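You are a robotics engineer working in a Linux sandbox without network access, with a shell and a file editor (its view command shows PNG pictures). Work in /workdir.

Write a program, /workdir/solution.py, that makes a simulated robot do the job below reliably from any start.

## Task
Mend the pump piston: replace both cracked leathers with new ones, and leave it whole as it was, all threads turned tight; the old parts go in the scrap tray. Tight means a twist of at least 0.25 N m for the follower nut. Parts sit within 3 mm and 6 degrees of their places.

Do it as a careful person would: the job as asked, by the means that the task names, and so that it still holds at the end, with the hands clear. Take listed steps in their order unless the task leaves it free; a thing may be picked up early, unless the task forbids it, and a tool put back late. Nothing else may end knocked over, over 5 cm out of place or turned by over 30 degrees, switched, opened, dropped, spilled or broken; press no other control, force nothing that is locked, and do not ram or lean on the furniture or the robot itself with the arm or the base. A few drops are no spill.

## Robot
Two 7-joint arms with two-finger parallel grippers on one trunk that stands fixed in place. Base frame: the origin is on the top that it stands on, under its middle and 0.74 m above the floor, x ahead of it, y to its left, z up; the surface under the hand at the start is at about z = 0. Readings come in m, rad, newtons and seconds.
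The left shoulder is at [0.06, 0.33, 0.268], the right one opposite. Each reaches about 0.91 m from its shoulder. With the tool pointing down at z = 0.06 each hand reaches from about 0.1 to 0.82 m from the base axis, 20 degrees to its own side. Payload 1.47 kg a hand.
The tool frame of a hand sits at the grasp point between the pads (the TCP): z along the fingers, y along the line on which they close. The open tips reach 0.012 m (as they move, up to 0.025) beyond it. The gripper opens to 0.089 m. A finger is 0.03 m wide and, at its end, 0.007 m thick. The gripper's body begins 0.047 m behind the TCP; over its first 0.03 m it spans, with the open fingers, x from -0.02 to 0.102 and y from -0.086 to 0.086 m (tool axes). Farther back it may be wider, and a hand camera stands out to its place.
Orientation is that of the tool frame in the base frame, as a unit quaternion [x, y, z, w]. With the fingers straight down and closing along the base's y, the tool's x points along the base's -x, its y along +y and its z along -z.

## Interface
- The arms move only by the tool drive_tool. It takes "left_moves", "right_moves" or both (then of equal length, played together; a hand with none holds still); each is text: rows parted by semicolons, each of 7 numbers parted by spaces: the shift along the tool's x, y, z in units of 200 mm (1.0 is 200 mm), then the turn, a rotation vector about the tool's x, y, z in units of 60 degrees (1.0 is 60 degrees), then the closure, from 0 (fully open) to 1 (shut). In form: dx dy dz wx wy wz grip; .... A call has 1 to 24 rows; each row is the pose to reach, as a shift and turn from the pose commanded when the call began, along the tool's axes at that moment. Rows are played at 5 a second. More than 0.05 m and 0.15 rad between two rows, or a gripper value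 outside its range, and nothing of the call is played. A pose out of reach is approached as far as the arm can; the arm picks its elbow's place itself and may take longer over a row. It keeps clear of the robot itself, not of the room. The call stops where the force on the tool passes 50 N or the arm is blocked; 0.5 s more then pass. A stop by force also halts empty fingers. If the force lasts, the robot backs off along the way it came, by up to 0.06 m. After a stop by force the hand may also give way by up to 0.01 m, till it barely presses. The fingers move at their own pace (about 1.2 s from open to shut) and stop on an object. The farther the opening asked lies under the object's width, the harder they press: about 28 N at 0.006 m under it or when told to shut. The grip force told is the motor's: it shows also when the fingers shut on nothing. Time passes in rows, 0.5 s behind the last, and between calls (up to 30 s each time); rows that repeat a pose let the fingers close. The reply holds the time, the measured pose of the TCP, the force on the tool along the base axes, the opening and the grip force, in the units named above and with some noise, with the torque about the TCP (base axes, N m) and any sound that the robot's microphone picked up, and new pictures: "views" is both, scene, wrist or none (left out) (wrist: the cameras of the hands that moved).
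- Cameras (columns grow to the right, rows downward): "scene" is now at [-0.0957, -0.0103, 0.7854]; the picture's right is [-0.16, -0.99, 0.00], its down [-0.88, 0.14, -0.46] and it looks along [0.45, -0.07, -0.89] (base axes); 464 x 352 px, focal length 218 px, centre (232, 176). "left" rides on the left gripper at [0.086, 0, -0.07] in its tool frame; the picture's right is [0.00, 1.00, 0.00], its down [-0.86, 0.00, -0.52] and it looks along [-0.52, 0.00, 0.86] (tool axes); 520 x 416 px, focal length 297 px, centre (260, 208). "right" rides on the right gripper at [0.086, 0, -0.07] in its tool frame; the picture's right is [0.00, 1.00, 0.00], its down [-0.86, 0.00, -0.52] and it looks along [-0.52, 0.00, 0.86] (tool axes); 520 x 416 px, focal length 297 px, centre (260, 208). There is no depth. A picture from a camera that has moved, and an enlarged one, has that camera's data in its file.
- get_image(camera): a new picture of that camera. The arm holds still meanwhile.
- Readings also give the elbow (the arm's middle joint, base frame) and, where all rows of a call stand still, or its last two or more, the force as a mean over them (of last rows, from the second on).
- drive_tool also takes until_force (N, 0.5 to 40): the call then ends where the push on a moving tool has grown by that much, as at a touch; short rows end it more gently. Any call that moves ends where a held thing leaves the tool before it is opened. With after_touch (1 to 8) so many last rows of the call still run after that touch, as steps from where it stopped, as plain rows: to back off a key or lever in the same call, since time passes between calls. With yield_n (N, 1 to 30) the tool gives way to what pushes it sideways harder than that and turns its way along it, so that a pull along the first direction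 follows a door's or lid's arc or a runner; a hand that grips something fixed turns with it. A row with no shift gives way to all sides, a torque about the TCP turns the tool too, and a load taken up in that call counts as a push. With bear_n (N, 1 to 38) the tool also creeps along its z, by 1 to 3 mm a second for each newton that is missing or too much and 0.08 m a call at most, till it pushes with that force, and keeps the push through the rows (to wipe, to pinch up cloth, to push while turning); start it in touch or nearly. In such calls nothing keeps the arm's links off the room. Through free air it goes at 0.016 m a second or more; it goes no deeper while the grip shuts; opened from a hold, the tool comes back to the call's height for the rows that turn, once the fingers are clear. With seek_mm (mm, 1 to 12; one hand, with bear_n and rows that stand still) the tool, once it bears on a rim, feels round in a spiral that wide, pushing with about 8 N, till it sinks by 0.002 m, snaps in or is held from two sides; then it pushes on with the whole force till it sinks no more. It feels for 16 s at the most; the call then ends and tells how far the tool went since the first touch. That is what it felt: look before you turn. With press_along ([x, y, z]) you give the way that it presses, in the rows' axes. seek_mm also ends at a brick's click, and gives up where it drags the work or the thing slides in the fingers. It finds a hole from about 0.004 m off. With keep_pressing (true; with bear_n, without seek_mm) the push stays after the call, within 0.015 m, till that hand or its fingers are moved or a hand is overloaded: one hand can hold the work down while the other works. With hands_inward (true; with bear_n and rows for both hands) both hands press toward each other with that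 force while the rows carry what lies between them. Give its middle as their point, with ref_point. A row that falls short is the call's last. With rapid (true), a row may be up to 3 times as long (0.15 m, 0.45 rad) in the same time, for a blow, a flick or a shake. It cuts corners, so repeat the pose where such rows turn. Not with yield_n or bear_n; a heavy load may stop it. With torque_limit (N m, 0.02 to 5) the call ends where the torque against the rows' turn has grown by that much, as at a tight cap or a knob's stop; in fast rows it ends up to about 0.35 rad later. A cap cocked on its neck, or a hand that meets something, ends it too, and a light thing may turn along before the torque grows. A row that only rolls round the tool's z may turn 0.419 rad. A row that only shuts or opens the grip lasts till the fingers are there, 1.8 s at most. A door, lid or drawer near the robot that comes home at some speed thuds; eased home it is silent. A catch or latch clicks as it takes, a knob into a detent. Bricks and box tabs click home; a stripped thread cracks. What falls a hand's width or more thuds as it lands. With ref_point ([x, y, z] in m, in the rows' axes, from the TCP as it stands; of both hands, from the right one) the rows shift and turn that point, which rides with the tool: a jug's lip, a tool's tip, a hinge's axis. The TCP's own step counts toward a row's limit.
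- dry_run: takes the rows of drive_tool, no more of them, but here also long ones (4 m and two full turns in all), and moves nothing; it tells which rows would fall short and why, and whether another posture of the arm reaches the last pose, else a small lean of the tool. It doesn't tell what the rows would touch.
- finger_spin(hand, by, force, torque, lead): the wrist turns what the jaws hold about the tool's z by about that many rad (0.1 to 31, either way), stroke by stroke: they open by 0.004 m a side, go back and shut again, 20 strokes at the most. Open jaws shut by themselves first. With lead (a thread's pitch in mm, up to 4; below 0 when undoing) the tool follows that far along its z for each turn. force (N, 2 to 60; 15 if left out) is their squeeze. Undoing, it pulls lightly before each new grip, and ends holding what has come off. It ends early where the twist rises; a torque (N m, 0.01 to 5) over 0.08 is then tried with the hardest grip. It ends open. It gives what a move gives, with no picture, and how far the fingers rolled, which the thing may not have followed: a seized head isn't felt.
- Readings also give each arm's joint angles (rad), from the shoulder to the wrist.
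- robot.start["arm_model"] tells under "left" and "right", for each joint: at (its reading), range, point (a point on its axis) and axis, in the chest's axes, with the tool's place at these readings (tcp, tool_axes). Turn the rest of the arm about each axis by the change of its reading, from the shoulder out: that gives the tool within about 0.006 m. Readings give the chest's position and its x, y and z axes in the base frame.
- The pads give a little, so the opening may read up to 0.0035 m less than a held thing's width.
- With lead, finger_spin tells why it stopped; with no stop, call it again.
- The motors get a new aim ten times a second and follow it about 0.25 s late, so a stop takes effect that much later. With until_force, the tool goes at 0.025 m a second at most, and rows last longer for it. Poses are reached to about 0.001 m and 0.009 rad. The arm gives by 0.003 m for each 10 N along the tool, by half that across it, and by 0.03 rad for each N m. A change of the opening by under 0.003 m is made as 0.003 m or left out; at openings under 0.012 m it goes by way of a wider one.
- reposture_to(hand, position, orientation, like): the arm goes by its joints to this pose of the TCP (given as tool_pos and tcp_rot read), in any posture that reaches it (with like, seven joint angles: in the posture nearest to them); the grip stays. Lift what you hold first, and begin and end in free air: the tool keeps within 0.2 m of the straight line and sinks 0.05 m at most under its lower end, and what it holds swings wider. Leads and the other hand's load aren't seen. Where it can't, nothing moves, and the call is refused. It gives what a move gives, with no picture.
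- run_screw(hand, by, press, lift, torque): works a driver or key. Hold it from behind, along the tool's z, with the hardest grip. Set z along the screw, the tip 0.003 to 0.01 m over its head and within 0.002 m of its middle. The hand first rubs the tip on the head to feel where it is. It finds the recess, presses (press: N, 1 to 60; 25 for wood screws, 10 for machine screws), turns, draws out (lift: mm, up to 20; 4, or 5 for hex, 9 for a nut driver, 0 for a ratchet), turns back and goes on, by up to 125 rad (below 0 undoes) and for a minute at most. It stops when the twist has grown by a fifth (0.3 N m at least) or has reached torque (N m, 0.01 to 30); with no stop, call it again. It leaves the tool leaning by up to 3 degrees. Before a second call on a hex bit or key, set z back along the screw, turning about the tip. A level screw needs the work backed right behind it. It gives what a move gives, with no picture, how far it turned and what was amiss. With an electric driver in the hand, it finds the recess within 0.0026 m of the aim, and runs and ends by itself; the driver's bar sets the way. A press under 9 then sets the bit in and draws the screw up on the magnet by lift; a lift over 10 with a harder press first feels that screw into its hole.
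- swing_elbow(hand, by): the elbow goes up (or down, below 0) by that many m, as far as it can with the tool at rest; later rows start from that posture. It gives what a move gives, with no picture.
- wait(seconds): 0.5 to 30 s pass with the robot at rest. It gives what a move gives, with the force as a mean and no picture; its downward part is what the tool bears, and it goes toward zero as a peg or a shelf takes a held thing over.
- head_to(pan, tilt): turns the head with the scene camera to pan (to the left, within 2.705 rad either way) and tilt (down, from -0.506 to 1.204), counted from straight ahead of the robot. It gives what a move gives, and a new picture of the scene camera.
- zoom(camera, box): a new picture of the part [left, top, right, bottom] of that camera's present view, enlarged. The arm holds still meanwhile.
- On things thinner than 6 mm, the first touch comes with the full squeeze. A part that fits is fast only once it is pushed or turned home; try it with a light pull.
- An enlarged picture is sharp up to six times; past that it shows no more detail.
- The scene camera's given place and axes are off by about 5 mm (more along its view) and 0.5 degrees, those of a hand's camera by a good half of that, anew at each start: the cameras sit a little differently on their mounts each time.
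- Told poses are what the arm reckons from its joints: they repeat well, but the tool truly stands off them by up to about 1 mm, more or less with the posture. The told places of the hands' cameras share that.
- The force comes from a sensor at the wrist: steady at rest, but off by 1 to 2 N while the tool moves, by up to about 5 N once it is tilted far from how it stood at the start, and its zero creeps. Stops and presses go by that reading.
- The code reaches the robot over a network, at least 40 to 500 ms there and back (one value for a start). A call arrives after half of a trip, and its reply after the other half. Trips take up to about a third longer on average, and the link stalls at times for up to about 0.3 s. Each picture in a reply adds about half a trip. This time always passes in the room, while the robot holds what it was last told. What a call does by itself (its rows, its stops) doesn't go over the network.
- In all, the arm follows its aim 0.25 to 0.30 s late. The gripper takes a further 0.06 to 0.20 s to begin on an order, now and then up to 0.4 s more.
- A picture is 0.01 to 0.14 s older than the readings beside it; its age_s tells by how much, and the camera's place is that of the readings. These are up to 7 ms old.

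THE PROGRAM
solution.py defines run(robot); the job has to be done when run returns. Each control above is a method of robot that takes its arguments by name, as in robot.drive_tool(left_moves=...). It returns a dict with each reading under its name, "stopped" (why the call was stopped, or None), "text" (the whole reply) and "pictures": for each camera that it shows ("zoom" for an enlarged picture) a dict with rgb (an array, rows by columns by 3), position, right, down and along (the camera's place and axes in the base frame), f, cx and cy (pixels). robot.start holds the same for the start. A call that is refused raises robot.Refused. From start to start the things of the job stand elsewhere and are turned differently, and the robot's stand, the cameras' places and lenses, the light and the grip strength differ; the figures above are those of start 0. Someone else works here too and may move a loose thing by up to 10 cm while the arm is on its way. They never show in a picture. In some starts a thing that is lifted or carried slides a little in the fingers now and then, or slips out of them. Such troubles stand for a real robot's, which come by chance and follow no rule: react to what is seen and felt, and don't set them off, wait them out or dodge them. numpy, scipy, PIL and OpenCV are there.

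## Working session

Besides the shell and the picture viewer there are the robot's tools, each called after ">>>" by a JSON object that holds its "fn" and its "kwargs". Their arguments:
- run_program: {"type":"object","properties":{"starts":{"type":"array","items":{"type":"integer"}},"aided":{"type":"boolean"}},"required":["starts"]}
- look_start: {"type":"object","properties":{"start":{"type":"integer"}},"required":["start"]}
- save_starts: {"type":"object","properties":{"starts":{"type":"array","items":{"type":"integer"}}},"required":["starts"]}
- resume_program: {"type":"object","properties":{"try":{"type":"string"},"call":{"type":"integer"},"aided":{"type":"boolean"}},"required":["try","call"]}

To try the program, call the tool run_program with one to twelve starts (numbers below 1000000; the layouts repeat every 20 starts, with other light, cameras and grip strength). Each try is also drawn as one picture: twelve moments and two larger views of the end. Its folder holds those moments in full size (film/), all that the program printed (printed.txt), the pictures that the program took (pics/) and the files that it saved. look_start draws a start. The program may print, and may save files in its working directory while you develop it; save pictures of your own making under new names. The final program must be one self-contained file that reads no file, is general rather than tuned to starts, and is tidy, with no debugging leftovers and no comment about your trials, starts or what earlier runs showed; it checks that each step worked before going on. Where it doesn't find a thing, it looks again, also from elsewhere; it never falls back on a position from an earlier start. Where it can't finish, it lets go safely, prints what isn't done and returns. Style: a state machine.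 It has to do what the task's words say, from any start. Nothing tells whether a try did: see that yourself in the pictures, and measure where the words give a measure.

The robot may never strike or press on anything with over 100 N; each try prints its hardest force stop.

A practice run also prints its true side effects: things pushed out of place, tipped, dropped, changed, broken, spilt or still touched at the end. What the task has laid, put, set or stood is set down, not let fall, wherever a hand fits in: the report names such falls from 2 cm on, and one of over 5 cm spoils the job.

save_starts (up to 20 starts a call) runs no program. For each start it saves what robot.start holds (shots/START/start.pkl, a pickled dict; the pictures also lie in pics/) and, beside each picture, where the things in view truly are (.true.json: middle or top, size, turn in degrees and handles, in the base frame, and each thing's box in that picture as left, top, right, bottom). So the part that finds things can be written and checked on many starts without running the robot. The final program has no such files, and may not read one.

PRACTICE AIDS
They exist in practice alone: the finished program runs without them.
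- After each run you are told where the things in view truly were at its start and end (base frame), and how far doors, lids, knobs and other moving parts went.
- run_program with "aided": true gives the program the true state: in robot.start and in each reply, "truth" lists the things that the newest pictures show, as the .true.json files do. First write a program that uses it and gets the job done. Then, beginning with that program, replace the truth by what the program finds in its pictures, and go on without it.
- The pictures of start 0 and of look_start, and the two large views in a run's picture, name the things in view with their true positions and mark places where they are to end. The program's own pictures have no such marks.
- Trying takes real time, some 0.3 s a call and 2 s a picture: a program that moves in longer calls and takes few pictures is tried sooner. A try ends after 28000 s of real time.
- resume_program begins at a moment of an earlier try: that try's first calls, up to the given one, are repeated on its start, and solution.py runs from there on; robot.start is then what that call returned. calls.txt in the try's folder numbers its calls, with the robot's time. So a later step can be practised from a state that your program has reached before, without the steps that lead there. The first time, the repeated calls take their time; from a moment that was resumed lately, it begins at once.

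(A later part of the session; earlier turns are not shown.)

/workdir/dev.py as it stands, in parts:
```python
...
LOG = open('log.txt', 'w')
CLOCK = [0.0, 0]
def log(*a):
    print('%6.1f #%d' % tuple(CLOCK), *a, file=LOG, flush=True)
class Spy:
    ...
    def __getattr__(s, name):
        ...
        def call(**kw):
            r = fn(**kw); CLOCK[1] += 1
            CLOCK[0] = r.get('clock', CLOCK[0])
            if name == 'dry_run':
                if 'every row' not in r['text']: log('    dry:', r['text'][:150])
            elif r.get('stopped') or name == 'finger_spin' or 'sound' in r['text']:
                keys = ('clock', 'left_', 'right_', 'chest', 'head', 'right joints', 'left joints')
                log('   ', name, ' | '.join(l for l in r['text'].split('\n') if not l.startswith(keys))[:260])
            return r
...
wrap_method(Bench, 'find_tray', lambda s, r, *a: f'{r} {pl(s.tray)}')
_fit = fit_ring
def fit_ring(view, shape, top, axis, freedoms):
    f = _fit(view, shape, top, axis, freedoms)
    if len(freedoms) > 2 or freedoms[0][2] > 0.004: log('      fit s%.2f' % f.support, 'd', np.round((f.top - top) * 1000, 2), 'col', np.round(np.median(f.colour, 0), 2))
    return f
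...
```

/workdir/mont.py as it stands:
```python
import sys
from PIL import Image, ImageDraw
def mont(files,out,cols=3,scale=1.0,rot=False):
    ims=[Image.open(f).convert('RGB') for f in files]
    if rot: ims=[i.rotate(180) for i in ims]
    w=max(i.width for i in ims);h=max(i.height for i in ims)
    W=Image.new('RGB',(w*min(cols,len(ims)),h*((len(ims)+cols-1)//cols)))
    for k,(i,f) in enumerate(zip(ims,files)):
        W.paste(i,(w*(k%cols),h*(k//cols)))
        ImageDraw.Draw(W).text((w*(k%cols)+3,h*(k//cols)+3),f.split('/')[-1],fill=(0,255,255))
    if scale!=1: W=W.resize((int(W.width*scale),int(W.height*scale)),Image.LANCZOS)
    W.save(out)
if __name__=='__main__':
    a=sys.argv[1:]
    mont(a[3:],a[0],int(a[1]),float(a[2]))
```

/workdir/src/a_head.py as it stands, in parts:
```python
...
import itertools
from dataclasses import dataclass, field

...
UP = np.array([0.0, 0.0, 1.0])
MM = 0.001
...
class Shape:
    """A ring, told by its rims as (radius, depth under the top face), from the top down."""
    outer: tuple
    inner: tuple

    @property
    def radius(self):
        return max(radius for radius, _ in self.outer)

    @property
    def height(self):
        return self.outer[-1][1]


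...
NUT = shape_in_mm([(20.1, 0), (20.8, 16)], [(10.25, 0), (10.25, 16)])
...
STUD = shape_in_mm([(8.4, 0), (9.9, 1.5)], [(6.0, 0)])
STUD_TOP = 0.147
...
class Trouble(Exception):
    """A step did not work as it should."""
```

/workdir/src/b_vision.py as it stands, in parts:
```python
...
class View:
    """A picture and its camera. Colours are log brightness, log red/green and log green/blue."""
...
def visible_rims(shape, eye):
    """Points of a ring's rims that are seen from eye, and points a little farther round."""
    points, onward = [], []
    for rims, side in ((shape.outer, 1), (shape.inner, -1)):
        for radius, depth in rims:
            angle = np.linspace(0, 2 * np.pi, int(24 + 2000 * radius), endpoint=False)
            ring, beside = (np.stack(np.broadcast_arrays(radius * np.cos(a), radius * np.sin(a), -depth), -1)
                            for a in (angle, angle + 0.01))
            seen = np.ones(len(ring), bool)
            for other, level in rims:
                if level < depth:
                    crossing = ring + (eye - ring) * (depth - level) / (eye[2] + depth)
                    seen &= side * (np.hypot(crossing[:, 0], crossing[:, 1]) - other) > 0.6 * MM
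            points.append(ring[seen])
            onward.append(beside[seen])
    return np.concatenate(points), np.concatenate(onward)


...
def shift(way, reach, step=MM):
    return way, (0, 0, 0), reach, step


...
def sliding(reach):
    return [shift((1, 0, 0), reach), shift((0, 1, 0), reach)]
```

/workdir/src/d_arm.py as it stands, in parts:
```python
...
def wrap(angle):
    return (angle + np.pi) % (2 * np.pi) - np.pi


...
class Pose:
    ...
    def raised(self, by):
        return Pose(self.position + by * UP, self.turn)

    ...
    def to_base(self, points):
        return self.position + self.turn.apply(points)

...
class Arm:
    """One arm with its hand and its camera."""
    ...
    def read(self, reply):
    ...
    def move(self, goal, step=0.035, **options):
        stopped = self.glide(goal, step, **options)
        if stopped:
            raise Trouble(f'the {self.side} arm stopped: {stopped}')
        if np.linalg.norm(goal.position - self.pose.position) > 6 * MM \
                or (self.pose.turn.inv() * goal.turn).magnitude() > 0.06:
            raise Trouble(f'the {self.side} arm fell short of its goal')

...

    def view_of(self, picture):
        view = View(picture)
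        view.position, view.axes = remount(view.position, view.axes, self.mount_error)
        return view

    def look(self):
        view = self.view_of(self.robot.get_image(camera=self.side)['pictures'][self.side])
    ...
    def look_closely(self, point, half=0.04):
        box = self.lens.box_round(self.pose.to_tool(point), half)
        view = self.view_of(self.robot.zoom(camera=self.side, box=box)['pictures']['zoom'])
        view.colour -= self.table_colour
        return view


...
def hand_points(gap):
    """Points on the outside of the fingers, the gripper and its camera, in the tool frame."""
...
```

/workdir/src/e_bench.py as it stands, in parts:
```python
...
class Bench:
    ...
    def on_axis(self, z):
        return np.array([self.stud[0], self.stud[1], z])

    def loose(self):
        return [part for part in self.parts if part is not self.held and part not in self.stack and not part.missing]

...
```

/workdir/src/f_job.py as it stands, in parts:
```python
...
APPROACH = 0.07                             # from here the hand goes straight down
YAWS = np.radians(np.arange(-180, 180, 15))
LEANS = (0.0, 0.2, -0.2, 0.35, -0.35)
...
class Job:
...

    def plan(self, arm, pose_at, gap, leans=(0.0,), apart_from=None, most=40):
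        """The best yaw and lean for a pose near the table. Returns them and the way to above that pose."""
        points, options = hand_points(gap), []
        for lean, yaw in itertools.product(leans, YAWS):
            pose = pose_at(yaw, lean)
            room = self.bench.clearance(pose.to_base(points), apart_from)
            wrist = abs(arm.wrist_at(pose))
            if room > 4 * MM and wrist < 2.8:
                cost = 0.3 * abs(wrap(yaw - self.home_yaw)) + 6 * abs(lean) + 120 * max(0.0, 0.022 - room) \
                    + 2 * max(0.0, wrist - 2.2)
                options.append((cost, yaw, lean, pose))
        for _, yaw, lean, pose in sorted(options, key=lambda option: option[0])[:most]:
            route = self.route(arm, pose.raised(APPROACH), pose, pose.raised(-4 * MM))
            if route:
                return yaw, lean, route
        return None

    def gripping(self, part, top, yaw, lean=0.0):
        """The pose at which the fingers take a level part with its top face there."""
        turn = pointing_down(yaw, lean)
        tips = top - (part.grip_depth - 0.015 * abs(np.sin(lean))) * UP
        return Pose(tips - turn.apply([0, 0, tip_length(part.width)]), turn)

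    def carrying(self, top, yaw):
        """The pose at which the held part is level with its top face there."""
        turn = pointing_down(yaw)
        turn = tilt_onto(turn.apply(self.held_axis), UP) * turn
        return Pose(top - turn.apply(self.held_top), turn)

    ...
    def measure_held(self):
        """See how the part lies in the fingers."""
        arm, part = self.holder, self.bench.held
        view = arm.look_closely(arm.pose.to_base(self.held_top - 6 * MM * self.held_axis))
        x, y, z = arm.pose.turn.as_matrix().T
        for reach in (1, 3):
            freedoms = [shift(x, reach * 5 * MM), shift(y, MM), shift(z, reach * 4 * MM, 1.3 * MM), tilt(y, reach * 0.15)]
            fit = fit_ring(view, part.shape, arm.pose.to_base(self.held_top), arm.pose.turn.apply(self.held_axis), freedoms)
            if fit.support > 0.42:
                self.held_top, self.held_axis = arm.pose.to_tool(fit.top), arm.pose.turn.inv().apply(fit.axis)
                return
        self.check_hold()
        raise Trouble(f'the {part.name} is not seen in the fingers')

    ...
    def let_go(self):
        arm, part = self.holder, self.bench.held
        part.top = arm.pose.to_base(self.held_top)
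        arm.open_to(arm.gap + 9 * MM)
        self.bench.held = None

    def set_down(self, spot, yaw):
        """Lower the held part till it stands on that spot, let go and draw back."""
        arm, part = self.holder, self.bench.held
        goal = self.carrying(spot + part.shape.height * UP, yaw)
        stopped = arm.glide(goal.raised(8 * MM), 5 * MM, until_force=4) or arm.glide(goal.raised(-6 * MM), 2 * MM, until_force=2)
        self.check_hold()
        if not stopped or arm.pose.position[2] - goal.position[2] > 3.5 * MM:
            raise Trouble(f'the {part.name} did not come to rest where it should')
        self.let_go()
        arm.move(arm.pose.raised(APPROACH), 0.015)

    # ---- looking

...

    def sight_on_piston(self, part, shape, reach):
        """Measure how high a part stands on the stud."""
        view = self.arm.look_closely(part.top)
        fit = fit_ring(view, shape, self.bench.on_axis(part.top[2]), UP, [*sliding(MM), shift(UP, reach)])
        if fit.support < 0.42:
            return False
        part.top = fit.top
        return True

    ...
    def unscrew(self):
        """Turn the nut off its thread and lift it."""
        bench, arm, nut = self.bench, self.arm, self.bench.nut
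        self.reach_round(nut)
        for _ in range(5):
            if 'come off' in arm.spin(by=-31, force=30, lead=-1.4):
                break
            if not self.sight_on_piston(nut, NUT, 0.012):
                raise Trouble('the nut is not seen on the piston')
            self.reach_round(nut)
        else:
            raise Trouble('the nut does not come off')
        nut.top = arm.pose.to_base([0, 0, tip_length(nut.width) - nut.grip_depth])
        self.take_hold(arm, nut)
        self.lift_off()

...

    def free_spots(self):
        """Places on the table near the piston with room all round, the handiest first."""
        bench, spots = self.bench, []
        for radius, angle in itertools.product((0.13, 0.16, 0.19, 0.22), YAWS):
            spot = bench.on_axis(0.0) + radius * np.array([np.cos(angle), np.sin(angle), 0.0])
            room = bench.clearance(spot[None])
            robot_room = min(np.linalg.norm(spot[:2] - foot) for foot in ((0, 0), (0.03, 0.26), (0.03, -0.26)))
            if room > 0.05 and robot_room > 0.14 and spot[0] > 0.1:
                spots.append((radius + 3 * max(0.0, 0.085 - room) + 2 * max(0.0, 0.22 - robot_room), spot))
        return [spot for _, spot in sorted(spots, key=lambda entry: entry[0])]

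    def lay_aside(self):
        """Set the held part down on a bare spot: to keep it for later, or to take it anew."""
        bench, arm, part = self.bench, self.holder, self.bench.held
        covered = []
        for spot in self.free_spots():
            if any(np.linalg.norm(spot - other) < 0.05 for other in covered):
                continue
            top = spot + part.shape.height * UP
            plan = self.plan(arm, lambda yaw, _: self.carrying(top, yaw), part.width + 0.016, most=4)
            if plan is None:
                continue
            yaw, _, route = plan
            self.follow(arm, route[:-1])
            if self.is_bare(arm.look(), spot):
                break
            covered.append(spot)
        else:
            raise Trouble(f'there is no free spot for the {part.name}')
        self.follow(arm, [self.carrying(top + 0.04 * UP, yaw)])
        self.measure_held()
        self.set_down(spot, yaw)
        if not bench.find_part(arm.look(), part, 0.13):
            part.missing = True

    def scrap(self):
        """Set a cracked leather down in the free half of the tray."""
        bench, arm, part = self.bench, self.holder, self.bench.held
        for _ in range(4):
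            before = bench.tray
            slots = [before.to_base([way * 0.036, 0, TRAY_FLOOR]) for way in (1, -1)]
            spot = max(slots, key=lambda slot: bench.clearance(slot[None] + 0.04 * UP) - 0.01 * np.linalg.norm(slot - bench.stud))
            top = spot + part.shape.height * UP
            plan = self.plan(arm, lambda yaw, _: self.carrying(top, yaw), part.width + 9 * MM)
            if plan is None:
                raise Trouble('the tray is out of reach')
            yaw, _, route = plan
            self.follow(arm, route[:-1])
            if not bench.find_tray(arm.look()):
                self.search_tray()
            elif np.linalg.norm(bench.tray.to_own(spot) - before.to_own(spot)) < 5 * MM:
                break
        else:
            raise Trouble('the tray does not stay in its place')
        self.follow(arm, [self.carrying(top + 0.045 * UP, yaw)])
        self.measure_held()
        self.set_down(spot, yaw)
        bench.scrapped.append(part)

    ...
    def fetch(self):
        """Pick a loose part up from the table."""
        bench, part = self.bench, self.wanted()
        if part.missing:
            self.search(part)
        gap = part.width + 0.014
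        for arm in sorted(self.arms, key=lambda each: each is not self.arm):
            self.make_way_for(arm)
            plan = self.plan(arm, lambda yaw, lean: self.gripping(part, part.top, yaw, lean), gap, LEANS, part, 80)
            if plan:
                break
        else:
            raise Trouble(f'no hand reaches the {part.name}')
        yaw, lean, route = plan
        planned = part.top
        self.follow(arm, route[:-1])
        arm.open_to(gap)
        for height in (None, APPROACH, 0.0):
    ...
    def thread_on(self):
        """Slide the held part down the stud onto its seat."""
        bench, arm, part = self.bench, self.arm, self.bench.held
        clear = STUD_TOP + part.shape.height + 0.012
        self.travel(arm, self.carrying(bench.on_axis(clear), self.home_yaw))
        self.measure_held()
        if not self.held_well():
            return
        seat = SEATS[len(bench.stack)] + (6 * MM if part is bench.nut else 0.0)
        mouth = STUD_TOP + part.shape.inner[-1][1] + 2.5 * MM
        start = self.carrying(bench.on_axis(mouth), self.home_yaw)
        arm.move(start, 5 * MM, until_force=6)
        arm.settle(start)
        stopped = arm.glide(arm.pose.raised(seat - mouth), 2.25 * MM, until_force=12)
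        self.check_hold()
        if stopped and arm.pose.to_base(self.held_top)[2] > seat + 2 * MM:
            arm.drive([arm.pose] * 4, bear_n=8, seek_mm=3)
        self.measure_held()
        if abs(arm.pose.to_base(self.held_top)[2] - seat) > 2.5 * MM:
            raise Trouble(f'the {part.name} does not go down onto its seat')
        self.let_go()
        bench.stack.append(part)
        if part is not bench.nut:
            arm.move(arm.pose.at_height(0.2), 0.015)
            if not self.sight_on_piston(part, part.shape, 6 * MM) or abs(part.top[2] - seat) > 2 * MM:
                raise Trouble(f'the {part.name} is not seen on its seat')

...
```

```bash
cd /workdir; cut -c1-230 runs/017_start8/log.txt; tail -1 runs/017_start1/log.txt
```

```text
   0.0 #0 STATE survey 
  12.1 #7    find_tray True (0.236 -0.304 -96 s0.94)
  12.1 #8    find_part lower new leather True [0.3414 0.1468 0.016 ]
  12.1 #8    find_part upper new leather True [ 0.3238 -0.035   0.016 ]
  12.1 #9    survey leaf (0.420 0.005 5 s0.69) tray (0.236 -0.304 -96 s0.94) plate (0.231 -0.054 -90 s1.00) new [array([0.3414, 0.1468, 0.016 ]), array([ 0.3238, -0.035 ,  0.016 ])] right -1.6
  12.1 #9 STATE calibrate 
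  19.5 #14       fit s0.93 d [-1.46 -8.62 -4.65] col [-0.75  0.15  0.56]
  23.7 #17       fit s0.96 d [ 3.75  1.58 -0.96] col [-1.07  0.36  0.6 ]
  30.7 #21       fit s0.93 d [-2.68  3.06 -0.89] col [-0.1   0.12  0.56]
  34.5 #24       fit s0.92 d [-0.33 -0.42 -0.49] col [-0.66  0.12  0.53]
  34.5 #24    calibrate [ 0.8664 -0.6108 -6.0271 -4.2676 -1.5817 -0.8989] stud [ 0.2297 -0.0598  0.147 ]
  34.5 #24 STATE unscrew 
 115.0 #35     finger_spin fingers rolled: -15.708 | strokes: 6
 115.0 #36       fit s0.84 d [ 0.12 -0.54  3.47] col [-0.49  0.15  0.51]
 115.0 #36    sight_on_piston True [ 0.2298 -0.0603  0.1545]
 195.4 #43     finger_spin fingers rolled: -15.708 | strokes: 6 | stopped: it has come off its thread and is still held
 198.0 #46       fit s0.87 d [-0.07 -0.64 -0.92] col [-0.65  0.15  0.51]
 198.0 #46    measure_held [ 0.6329  0.0612 11.9282] tilt 0.5 base [ 0.2298 -0.0605  0.209 ] gap 0.042 F [ 0.4 -0.3 -2. ]
 198.0 #46 STATE lay_aside follower nut
 198.0 #47    plan right yaw -90 lean 0.0 via [[0.23, -0.06, 0.221], [0.23, 0.1, 0.22], [0.23, 0.1, 0.098]]
 207.4 #52       fit s0.89 d [-0.85 -0.57 -0.07] col [-0.66  0.11  0.5 ]
 207.4 #52    measure_held [ 0.0581 -0.7829 11.9962] tilt 0.5 base [0.2293 0.0988 0.0551] gap 0.042 F [ 0.  -0.2 -1.6]
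 211.5 #54     drive_tool stopped in row 7 (right hand): the force on the tool changed by as much as was asked; the commanded pose now lies on the row's line, as far along as the tool got
 214.9 #57       fit s0.90 d [ 0.59 -0.51  0.  ] col [-0.52  0.15  0.57]
 214.9 #57    find_part follower nut True [0.2302 0.1    0.0161]
 214.9 #57 STATE pull_off 
 229.5 #67       fit s0.79 d [-0.61 -0.31  0.04] col [-1.11 -0.   -0.04]
 229.5 #67    measure_held [-0.3926 -0.5996  8.6632] tilt -0.1 base [ 0.2289 -0.0596  0.2117] gap 0.0508 F [ 0.2 -0.1 -0.9]
 229.5 #67 STATE scrap upper cracked leather
 229.5 #68    plan right yaw -90 lean 0.0 via [[0.23, -0.059, 0.22], [0.24, -0.268, 0.22], [0.24, -0.268, 0.099]]
 232.3 #70    find_tray True (0.240 -0.308 -93 s0.72)
 234.4 #72       fit s0.79 d [ 0.01 -0.05  0.12] col [-0.78 -0.01 -0.06]
 234.4 #72    measure_held [-0.4391 -0.5894  8.5476] tilt -0.1 base [ 0.2392 -0.2672  0.066 ] gap 0.0508 F [ 0.4 -0.4 -0.3]
 238.7 #74     drive_tool stopped in row 6 (right hand): the force on the tool changed by as much as was asked; the commanded pose now lies on the row's line, as far along as the tool got
 242.1 #76 STATE pull_off 
 256.9 #86       fit s0.74 d [-0.81 -0.85 -1.77] col [-0.14 -0.1  -0.11]
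 256.9 #86    measure_held [-0.8062 -0.7804  4.5717] tilt -0.3 base [ 0.2287 -0.0606  0.2159] gap 0.0428 F [ 0.3 -0.4 -2.2]
 256.9 #86 STATE lay_aside spacer
 256.9 #87    plan right yaw -180 lean 0.0 via [[0.23, -0.06, 0.22], [0.343, -0.126, 0.22], [0.343, -0.126, 0.102]]
 262.8 #91       fit s0.74 d [-0.35 -1.37  0.08] col [-0.25 -0.1  -0.03]
 262.8 #91    measure_held [-1.1561  0.5925  4.495 ] tilt -0.4 base [ 0.3415 -0.1259  0.0664] gap 0.0428 F [ 0.3  0.  -2.2]
 267.1 #93     drive_tool stopped in row 7 (right hand): the force on the tool changed by as much as was asked; the commanded pose now lies on the row's line, as far along as the tool got
 270.5 #96       fit s0.81 d [1.09 0.07 0.  ] col [ 0.3  -0.06 -0.08]
 270.5 #96    find_part spacer True [ 0.3434 -0.1247  0.0263]
 270.5 #96 STATE pull_off 
 291.5 #109       fit s0.74 d [-0.46 -0.33 -0.11] col [-1.19  0.01 -0.04]
 291.5 #109    measure_held [-0.3367 -0.4493  8.3157] tilt -0.4 base [ 0.2295 -0.0603  0.2111] gap 0.0508 F [ 0.1 -0.6 -0.1]
 291.5 #109 STATE scrap lower cracked leather
 291.5 #110    plan right yaw -90 lean 0.0 via [[0.23, -0.06, 0.22], [0.239, -0.344, 0.22], [0.239, -0.344, 0.098]]
 294.6 #112    find_tray True (0.240 -0.310 -93 s0.74)
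 296.9 #114       fit s0.74 d [-0.14 -0.47 -0.02] col [-0.92  0.   -0.05]
 296.9 #114    measure_held [-0.8067 -0.59    8.3417] tilt -0.6 base [ 0.2377 -0.343   0.0652] gap 0.0508 F [ 0.2 -0.3  0.1]
 301.1 #116     drive_tool stopped in row 6 (right hand): the force on the tool changed by as much as was asked; the commanded pose now lies on the row's line, as far along as the tool got
 304.5 #118 STATE fetch lower new leather
 304.5 #119    plan right yaw -15 lean 0.0 via [[0.239, -0.343, 0.22], [0.341, 0.147, 0.22], [0.341, 0.147, 0.095]]
 312.2 #123       fit s0.84 d [-3.07 -8.5   0.  ] col [-0.46  0.41  0.38]
 312.2 #123    find_part lower new leather True [0.3383 0.1383 0.016 ]
 314.3 #125       fit s0.88 d [-0.25  0.05  0.  ] col [-0.45  0.42  0.42]
 314.3 #125    find_part lower new leather True [0.3381 0.1384 0.016 ]
 318.1 #127       fit s0.87 d [ 0.04 -0.27  0.  ] col [-0.71  0.37  0.39]
 318.1 #127    find_part lower new leather True [0.3381 0.1381 0.016 ]
 322.3 #130 STATE thread_on lower new leather
 328.6 #135       fit s0.85 d [-0.56 -0.3  -0.06] col [-0.6   0.35  0.27]
 328.6 #135    measure_held [-0.6487 -0.5497  9.4544] tilt 0.1 base [ 0.2286 -0.0607  0.1746] gap 0.05 F [ 0.1 -0.7 -0.2]
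 338.7 #142       fit s0.55 d [ 0.28 -0.26  0.06] col [-0.91  0.33  0.32]
 338.7 #142    measure_held [-0.9046 -0.2631  9.3974] tilt -0.3 base [ 0.23   -0.0598  0.104 ] gap 0.05 F [ 0.4 -0.1 -0.2]
 342.4 #145       fit s0.54 d [ 0.27 -0.53 -0.78] col [-0.48  0.37  0.37]
 342.4 #145    sight_on_piston True [ 0.2299 -0.0603  0.1032]
 342.4 #145 STATE fetch spacer
 342.4 #146    plan right yaw -30 lean 0.2 via [[0.23, -0.059, 0.22], [0.348, -0.127, 0.22], [0.348, -0.127, 0.102]]
 347.5 #150       fit s0.62 d [-0.08  0.04  0.  ] col [-0.18 -0.04 -0.06]
 347.5 #150    find_part spacer True [ 0.3433 -0.1247  0.0263]
 349.5 #152       fit s0.73 d [-0.11 -0.26  0.  ] col [-0.35 -0.02 -0.05]
 349.5 #152    find_part spacer True [ 0.3432 -0.1249  0.0263]
 353.1 #153     drive_tool stopped in row 14 (right hand): the force on the tool changed by as much as was asked; the commanded pose now lies on the row's line, as far along as the tool got
 353.1 #153   TROUBLE the right arm stopped: stopped in row 14 (right hand): the force on the tool changed by as much as was asked; the commanded pose now lies on the row's line, as far along as the tool got ['fetch', 'move']
 353.1 #153 STATE recover spacer
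 362.8 #156 STATE fetch spacer
 362.8 #157    plan right yaw -30 lean 0.2 via [[0.347, -0.127, 0.22], [0.347, -0.127, 0.22], [0.347, -0.127, 0.102]]
 364.1 #159       fit s0.03 d [ 5.48 -8.41  0.  ] col [ 0.05 -0.    0.  ]
 364.1 #159    find_part spacer True [ 0.329  -0.1863  0.027 ]
 364.1 #159   TROUBLE the spacer has moved ['fetch']
 364.1 #159 STATE recover spacer
 366.6 #161 STATE fetch spacer
 366.6 #162    plan right yaw -75 lean 0.0 via [[0.347, -0.127, 0.22], [0.329, -0.186, 0.22], [0.329, -0.186, 0.1]]
 370.5 #165       fit s0.69 d [-0.11  0.31  0.  ] col [-0.11 -0.05 -0.07]
 370.5 #165    find_part spacer True [ 0.3289 -0.186   0.027 ]
 372.5 #167       fit s0.73 d [ 0.07 -0.81  0.  ] col [-0.35 -0.06 -0.05]
 372.5 #167    find_part spacer True [ 0.329  -0.1868  0.027 ]
 376.1 #169       fit s0.75 d [0.23 0.4  0.  ] col [-0.09 -0.1  -0.11]
 376.1 #169    find_part spacer True [ 0.3292 -0.1864  0.027 ]
 380.1 #171 STATE thread_on spacer
 385.0 #176       fit s0.72 d [-0.85 -1.6  -1.05] col [ 0.08 -0.11 -0.13]
 385.0 #176    measure_held [-1.1249 -0.7979  4.1612] tilt -0.0 base [ 0.2297 -0.0609  0.1855] gap 0.0425 F [-0.3  0.  -1.6]
 392.2 #182     drive_tool stopped in row 10 (right hand): the force on the tool changed by as much as was asked; the commanded pose now lies on the row's line, as far along as the tool got
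 396.9 #183     drive_tool the right tool went since the first touch: [0.0001, -0.0002, -0.0291] | stopped in row 4 (right hand): it sank and bears again, or is held from two sides; the commanded pose is now the measured one
 396.9 #184       fit s0.54 d [ 0.26 -0.1   0.63] col [-0.08 -0.1  -0.12]
 396.9 #184    measure_held [-1.2103 -0.5416  3.5286] tilt 0.6 base [ 0.2297 -0.0606  0.1306] gap 0.042 F [ 0.  -0.1 -2.1]
 400.6 #187       fit s0.63 d [0.27 0.4  0.9 ] col [-0.35 -0.04 -0.06]
 400.6 #187    sight_on_piston True [ 0.2299 -0.0593  0.1315]
 400.6 #187 STATE fetch upper new leather
 400.6 #188    plan right yaw -180 lean 0.0 via [[0.23, -0.06, 0.22], [0.324, -0.035, 0.22], [0.324, -0.035, 0.095]]
 406.8 #192       fit s0.90 d [-1.69 -7.57  0.  ] col [-0.22  0.33  0.24]
 406.8 #192    find_part upper new leather True [ 0.3221 -0.0426  0.016 ]
 408.9 #194       fit s0.93 d [0.24 0.32 0.  ] col [-0.18  0.33  0.24]
 408.9 #194    find_part upper new leather True [ 0.3224 -0.0422  0.016 ]
 412.7 #196       fit s0.90 d [-0.21  0.32  0.  ] col [-0.5   0.34  0.3 ]
 412.7 #196    find_part upper new leather True [ 0.3222 -0.0419  0.016 ]
 416.3 #198 STATE thread_on upper new leather
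 422.9 #203       fit s0.83 d [-0.9   0.49  0.21] col [-0.7   0.36  0.3 ]
 422.9 #203    measure_held [-0.1149 -0.9107  9.4895] tilt 0.3 base [ 0.2282 -0.0598  0.1745] gap 0.05 F [ 0.3 -0.1  0.1]
 430.3 #210       fit s0.63 d [ 0.22 -0.2  -0.53] col [-0.77  0.35  0.28]
 430.3 #210    measure_held [-0.3105 -0.6838 10.0145] tilt 0.1 base [ 0.2298 -0.0595  0.1351] gap 0.05 F [-0.8 -0.7  2.8]
 433.8 #213       fit s0.51 d [ 0.12  0.2  -0.25] col [-0.44  0.39  0.36]
 433.8 #213    sight_on_piston True [ 0.2298 -0.0596  0.1348]
 433.8 #213 STATE fetch follower nut
 433.8 #214    plan right yaw -90 lean 0.0 via [[0.23, -0.06, 0.22], [0.23, 0.1, 0.22], [0.23, 0.1, 0.097]]
 437.9 #218       fit s0.90 d [ 0.24 -0.51  0.  ] col [-0.16  0.15  0.55]
 437.9 #218    find_part follower nut True [0.2305 0.0995 0.0161]
 439.9 #220       fit s0.92 d [-0.21  0.47  0.  ] col [-0.53  0.15  0.56]
 439.9 #220    find_part follower nut True [0.2303 0.0999 0.0161]
 443.5 #222       fit s0.89 d [-0.12 -0.09  0.  ] col [-0.61  0.13  0.53]
 443.5 #222    find_part follower nut True [0.2301 0.0998 0.0161]
 450.1 #228 STATE thread_on follower nut
 455.1 #233       fit s0.87 d [-0.79  0.52  0.45] col [-0.43  0.09  0.47]
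 455.1 #233    measure_held [ 0.1873 -0.8005 10.5313] tilt -0.3 base [ 0.2293 -0.0588  0.176 ] gap 0.042 F [ 0.1 -0.1 -0.7]
 461.1 #240       fit s0.87 d [ 0.22  0.1  -0.17] col [-0.45  0.09  0.47]
 461.1 #240    measure_held [ 0.2932 -0.5852 10.7048] tilt -0.4 base [ 0.2295 -0.0597  0.1573] gap 0.042 F [-1.7 -1.2  2.1]
 462.6 #241 STATE tighten 
 534.1 #244     finger_spin fingers rolled: 19.897 | strokes: 7
 534.1 #245       fit s0.82 d [-0.13  0.07 -5.39] col [-1.26  0.47  0.6 ]
 534.1 #245    sight_on_piston True [ 0.2295 -0.0597  0.1519]
 575.5 #253     finger_spin fingers rolled: 5.568 | strokes: 4 | stopped: the twist at the wrist rose to the torque asked for
 575.5 #254       fit s0.82 d [ 0.2   0.14 -0.79] col [-0.27  0.09  0.57]
 575.5 #254    sight_on_piston True [ 0.2299 -0.0596  0.1511]
 575.5 #254 STATE inspect 
 586.5 #259 END real 263 s
 557.2 #236 END real 255 s
```

View /workdir/runs/017_start8/film.png

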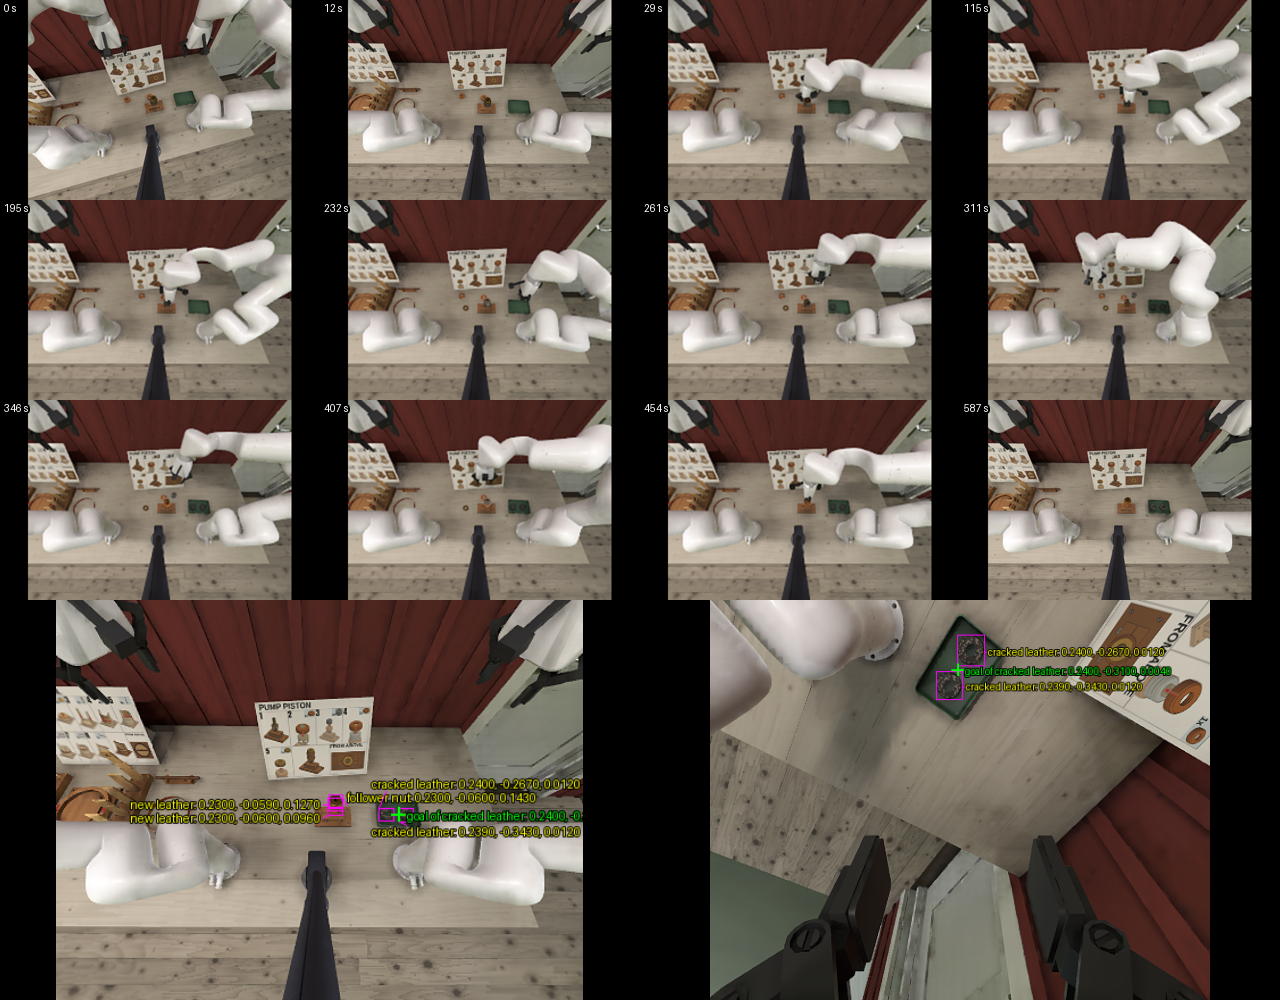

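```bash
cd /workdir && ls runs/017_start8/pics/*.png | xargs -n1 basename | tr '\n' ' '; sed -n '86,92p;150,160p' runs/017_start8/calls.txt | cut -c1-200; python3 mont.py pics/m.png 4 0.9 runs/017_start8/pics/{086_zoom,091_zoom,150_right,152_right,159_right,142_zoom,145_zoom,213_zoom}.png
```

```text
000_left.png 000_right.png 000_scene.png 009_scene.png 010_zoom.png 016_right.png 017_zoom.png 020_zoom.png 025_zoom.png 029_zoom.png 043_zoom.png 055_zoom.png 059_right.png 062_zoom.png 067_right.png 078_zoom.png 082_right.png 084_zoom.png 099_zoom.png 103_right.png 105_zoom.png 110_right.png 125_zoom.png 128_right.png 130_zoom.png 140_right.png 142_right.png 144_right.png 153_zoom.png 160_zoom.png 163_zoom.png 169_right.png 171_right.png 178_right.png 185_right.png 187_right.png 189_right.png 196_zoom.png 205_zoom.png 208_zoom.png 214_right.png 216_right.png 218_right.png 225_zoom.png 233_zoom.png 236_zoom.png 241_right.png 243_right.png 245_right.png 257_zoom.png 264_zoom.png 270_zoom.png 280_zoom.png 86 257.0 s zoom
87 257.3 s dry_run
88 260.6 s drive_tool
89 260.7 s get_image
90 262.8 s drive_tool
91 262.9 s zoom
92 265.1 s drive_tool
150 347.6 s get_image
151 349.5 s drive_tool
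152 349.6 s get_image
153 353.1 s drive_tool
154 354.4 s drive_tool
155 359.4 s drive_tool
156 362.8 s drive_tool
157 362.9 s dry_run
158 364.1 s drive_tool
159 364.2 s get_image
160 365.8 s drive_toolTraceback (most recent call last):
  File "/workdir/mont.py", line 15, in <module>
    mont(a[3:],a[0],int(a[1]),float(a[2]))
    ~~~~^^^^^^^^^^^^^^^^^^^^^^^^^^^^^^^^^^
  File "/workdir/mont.py", line 4, in mont
    ims=[Image.open(f).convert('RGB') for f in files]
         ~~~~~~~~~~^^^
    fp = builtins.open(filename, "rb")
FileNotFoundError: [Errno 2] No such file or directory: 'runs/017_start8/pics/086_zoom.png'
```

```bash
cd /workdir && python3 mont.py pics/m.png 4 0.9 runs/017_start8/pics/{099_zoom,105_zoom,169_right,171_right,178_right,160_zoom,163_zoom,236_zoom}.png
```

```text
(no output)
```

View /workdir/pics/m.png

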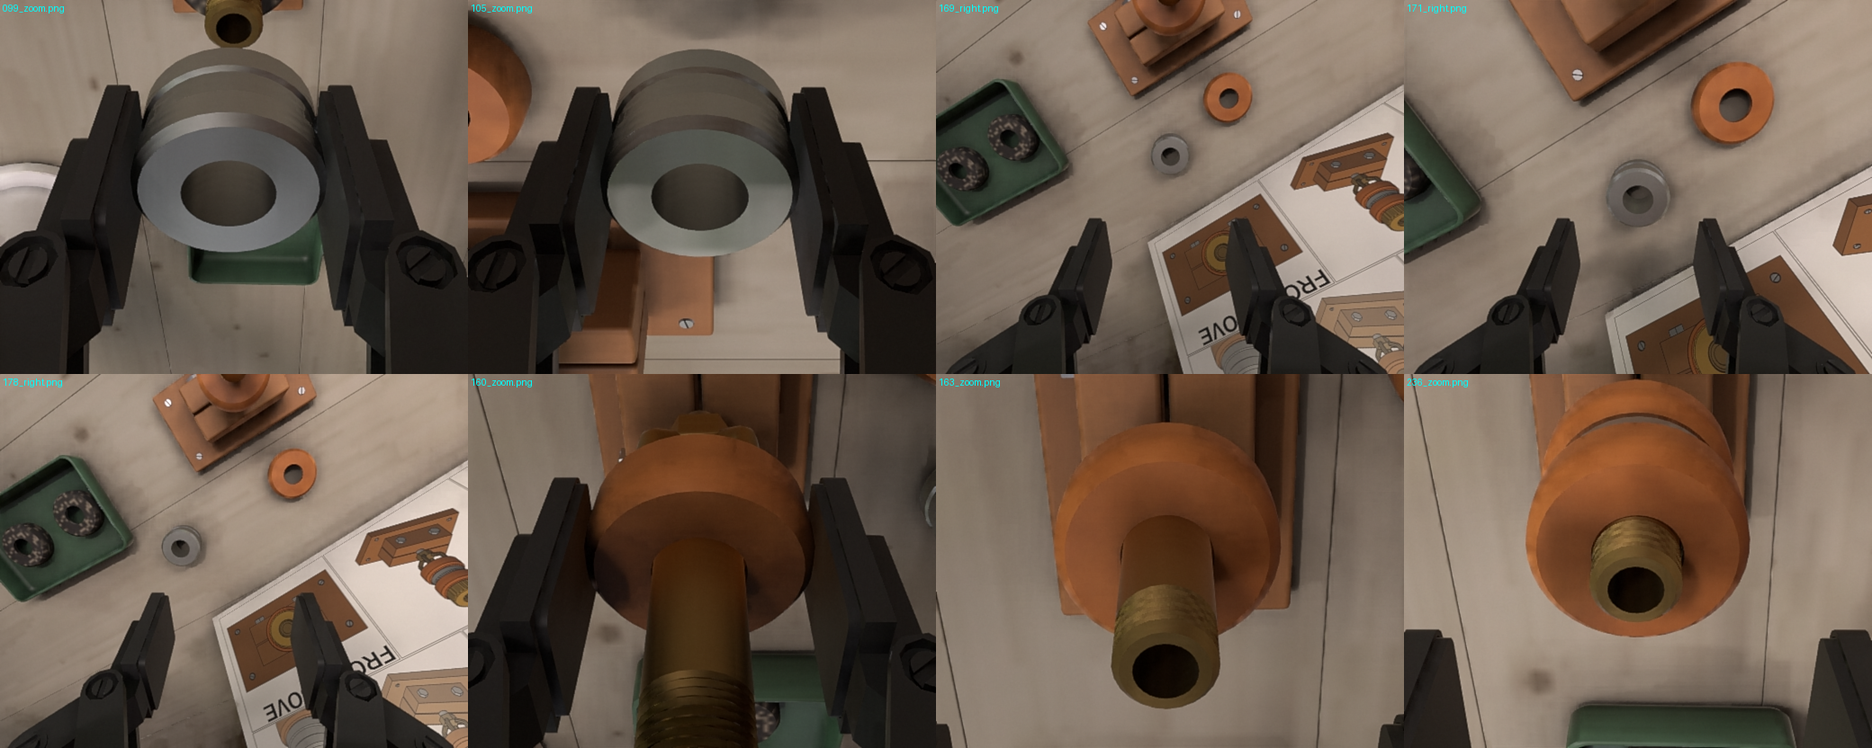

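```bash
cd /workdir && cat > ed.py <<'E'
def sub(f, a, b, n=1):
    p='/workdir/src/'+f if '/' not in f else f
    s=open(p).read()
    assert s.count(a)>=1, ('missing', a)
    assert n==0 or s.count(a)==n, ('count', s.count(a), a)
    open(p,'w').write(s.replace(a,b))
E
python3 - <<'E'
from ed import sub
sub('a_head.py','from dataclasses import dataclass, field','from dataclasses import dataclass, replace')
sub('a_head.py','''    inner: tuple

''','''    inner: tuple
    post: float = 0.0           # how far the stud stands out of its hole

''')
sub('b_vision.py','''            points.append(ring[seen])
''','''            if shape.post > 0:
                for share in np.linspace(0, 1, 12):
                    crossing = ring + (eye - ring) * (depth + share * shape.post) / (eye[2] + depth)
                    seen &= np.hypot(crossing[:, 0], crossing[:, 1]) > STUD.radius
            points.append(ring[seen])
''')
sub('d_arm.py','''    def view_of(self, picture):
        view = View(picture)
''','''    def view_of(self, picture):
        """A picture of the hand's camera. It also tells where the tool has come to rest."""
        view = View(picture)
        turn = Rotation.from_matrix(view.axes.T @ self.lens.axes)
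        self.pose = Pose(view.position - turn.apply(self.lens.position), turn)
''')
sub('f_job.py','''        view = arm.look_closely(arm.pose.to_base(self.held_top - 6 * MM * self.held_axis))
        x, y, z = arm.pose.turn.as_matrix().T
''','''        view = arm.look_closely(arm.pose.to_base(self.held_top - 6 * MM * self.held_axis))
        top, axis = arm.pose.to_base(self.held_top), arm.pose.turn.apply(self.held_axis)
        shape = self.bench.round_stud(part.shape, top)
        x, y, z = arm.pose.turn.as_matrix().T
''')
sub('f_job.py','''fit_ring(view, part.shape, arm.pose.to_base(self.held_top), arm.pose.turn.apply(self.held_axis), freedoms)''','''fit_ring(view, shape, top, axis, freedoms)''')
sub('f_job.py','''    def sight_on_piston(self, part, shape, reach):
        """Measure how high a part stands on the stud."""
        view = self.arm.look_closely(part.top)
        fit = fit_ring(view, shape, self.bench.on_axis(part.top[2]), UP, [*sliding(MM), shift(UP, reach)])
''','''    def sight_on_piston(self, part, reach):
        """Measure how high a part stands on the stud."""
        top = self.bench.on_axis(part.top[2])
        view = self.arm.look_closely(top)
        fit = fit_ring(view, self.bench.round_stud(part.shape, top), top, UP, [*sliding(MM), shift(UP, reach)])
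''')
sub('f_job.py','sight_on_piston(nut, NUT, 0.012)','sight_on_piston(nut, 0.012)',2)
sub('f_job.py','sight_on_piston(part, part.shape, 6 * MM)','sight_on_piston(part, 6 * MM)')
sub('e_bench.py','''    def loose(self):''','''    def round_stud(self, shape, top):
        """The shape as it looks at that place: on the piston the stud hides some of it."""
        on_piston = np.linalg.norm(top[:2] - self.stud[:2]) < 5 * MM
        return replace(shape, post=STUD_TOP - top[2]) if on_piston else shape

    def loose(self):''')
sub('f_job.py','''        self.let_go()
        arm.move(arm.pose.raised(APPROACH), 0.015)
''','''        self.let_go()
        part.top[2] = spot[2] + part.shape.height
        arm.move(arm.pose.raised(APPROACH), 0.015)
''')
sub('f_job.py','''    def plan(self, arm, pose_at, gap, leans=(0.0,), apart_from=None, most=40):
        """The best yaw and lean for a pose near the table. Returns them and the way to above that pose."""
        points, options = hand_points(gap), []
        for lean, yaw in itertools.product(leans, YAWS):
''','''    def options(self, arm, pose_at, gap, yaws=YAWS, leans=(0.0,), apart_from=None):
        """The yaws and leans at which the hand has room for a pose near the table, the handiest first."""
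        points, options = hand_points(gap), []
        for lean, yaw in itertools.product(leans, yaws):
''')
sub('f_job.py','''                cost = 0.3 * abs(wrap(yaw - self.home_yaw)) + 6 * abs(lean) + 120 * max(0.0, 0.022 - room) \\
                    + 2 * max(0.0, wrist - 2.2)
                options.append((cost, yaw, lean, pose))
        for _, yaw, lean, pose in sorted(options, key=lambda option: option[0])[:most]:
''','''                cost = 0.3 * abs(wrap(yaw - self.home_yaw)) + 10 * abs(lean) + 120 * max(0.0, 0.022 - room) \\
                    + 2 * max(0.0, wrist - 2.2)
                options.append((cost, yaw, lean, pose))
        return sorted(options, key=lambda option: option[0])

    def plan(self, arm, options):
        """The first option that the arm can reach: its yaw, its lean and the way to above it."""
        for _, yaw, lean, pose in options:
''')
sub('f_job.py','''    def free_spots(self):
        """Places on the table near the piston with room all round, the handiest first."""
        bench, spots = self.bench, []
        for radius, angle in itertools.product((0.13, 0.16, 0.19, 0.22), YAWS):
''','''    def free_spots(self):
        """Places on the table near the piston with room for the held part and the hand, the handiest first."""
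        bench, part, spots = self.bench, self.bench.held, []
        for radius, angle in itertools.product((0.13, 0.16, 0.19, 0.22), YAWS):
''')
sub('f_job.py','''                spots.append((radius + 3 * max(0.0, 0.085 - room) + 2 * max(0.0, 0.22 - robot_room), spot))
        return [spot for _, spot in sorted(spots, key=lambda entry: entry[0])]
''','''                top = spot + part.shape.height * UP
                options = self.options(self.holder, lambda yaw, _: self.carrying(top, yaw), part.width + 0.016, YAWS[::3])
                if options:
                    cost = options[0][0] + 4 * radius + 20 * max(0.0, 0.085 - room) + 10 * max(0.0, 0.22 - robot_room)
                    spots.append((cost, spot, options))
        return [entry[1:] for entry in sorted(spots, key=lambda entry: entry[0])]
''')
sub('f_job.py','''        for spot in self.free_spots():''','''        for spot, options in self.free_spots():''')
sub('f_job.py','''            top = spot + part.shape.height * UP
            plan = self.plan(arm, lambda yaw, _: self.carrying(top, yaw), part.width + 0.016, most=4)
''','''            plan = self.plan(arm, options[:3])
''')
sub('f_job.py','''self.carrying(top + 0.04 * UP, yaw)''','''self.carrying(spot + (part.shape.height + 0.04) * UP, yaw)''')
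sub('f_job.py','''self.plan(arm, lambda yaw, _: self.carrying(top, yaw), part.width + 9 * MM)''','''self.plan(arm, self.options(arm, lambda yaw, _: self.carrying(top, yaw), part.width + 9 * MM))''')
sub('f_job.py','''            plan = self.plan(arm, lambda yaw, lean: self.gripping(part, part.top, yaw, lean), gap, LEANS, part, 80)
''','''            options = self.options(arm, lambda yaw, lean: self.gripping(part, part.top, yaw, lean), gap, YAWS, LEANS, part)
            plan = self.plan(arm, options)
''')
sub('/workdir/dev.py','''_fit = fit_ring''','''_vo = Arm.view_of
def view_of(s, pic):
    b = s.pose.position; v = _vo(s, pic); d = (s.pose.position - b) * 1000
    if np.abs(d).max() > 0.35: log('      crept', np.round(d, 1))
    return v
Arm.view_of = view_of
_fit = fit_ring''')
sub('/workdir/dev.py','''CLOCK = [0.0, 0]''','''CLOCK = [0.0, 0, 0]''')
sub('/workdir/dev.py',"""'%6.1f #%d' % tuple(CLOCK)""","""'%6.1f #%d p%d' % tuple(CLOCK)""")
sub('/workdir/dev.py','''CLOCK[1] += 1''','''CLOCK[1] += 1; CLOCK[2] += len(r.get('pictures') or {})''')
sub('/workdir/dev.py','''not l.startswith(keys))[:260])''','''not l.startswith(keys)).replace('the force on the tool changed by as much as was asked', 'TOUCH').split('; the commanded pose')[0][:260])''')
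sub('d_arm.py',"""            raise Trouble(f'the {self.side} arm stopped: {stopped}')""","""            raise Trouble(stopped.split(';')[0])""")
E
python3 build.py dev.py; python3 -c "import main"; cat > pk.py <<'E'
import sys, glob
from mont import mont
def pic(run,k):
    fs=sorted(f for f in glob.glob(f'runs/{run}/pics/*.png') if '/000_' not in f)
    return fs[k-1]
if __name__=='__main__':
    fs=[]; run=None
    for a in sys.argv[3:]:
        if 'start' in a: run=a
        else: fs.append(pic(run,int(a)))
    mont(fs,'pics/m.png',int(sys.argv[1]),float(sys.argv[2]))
E
```

```text
(no output)
```

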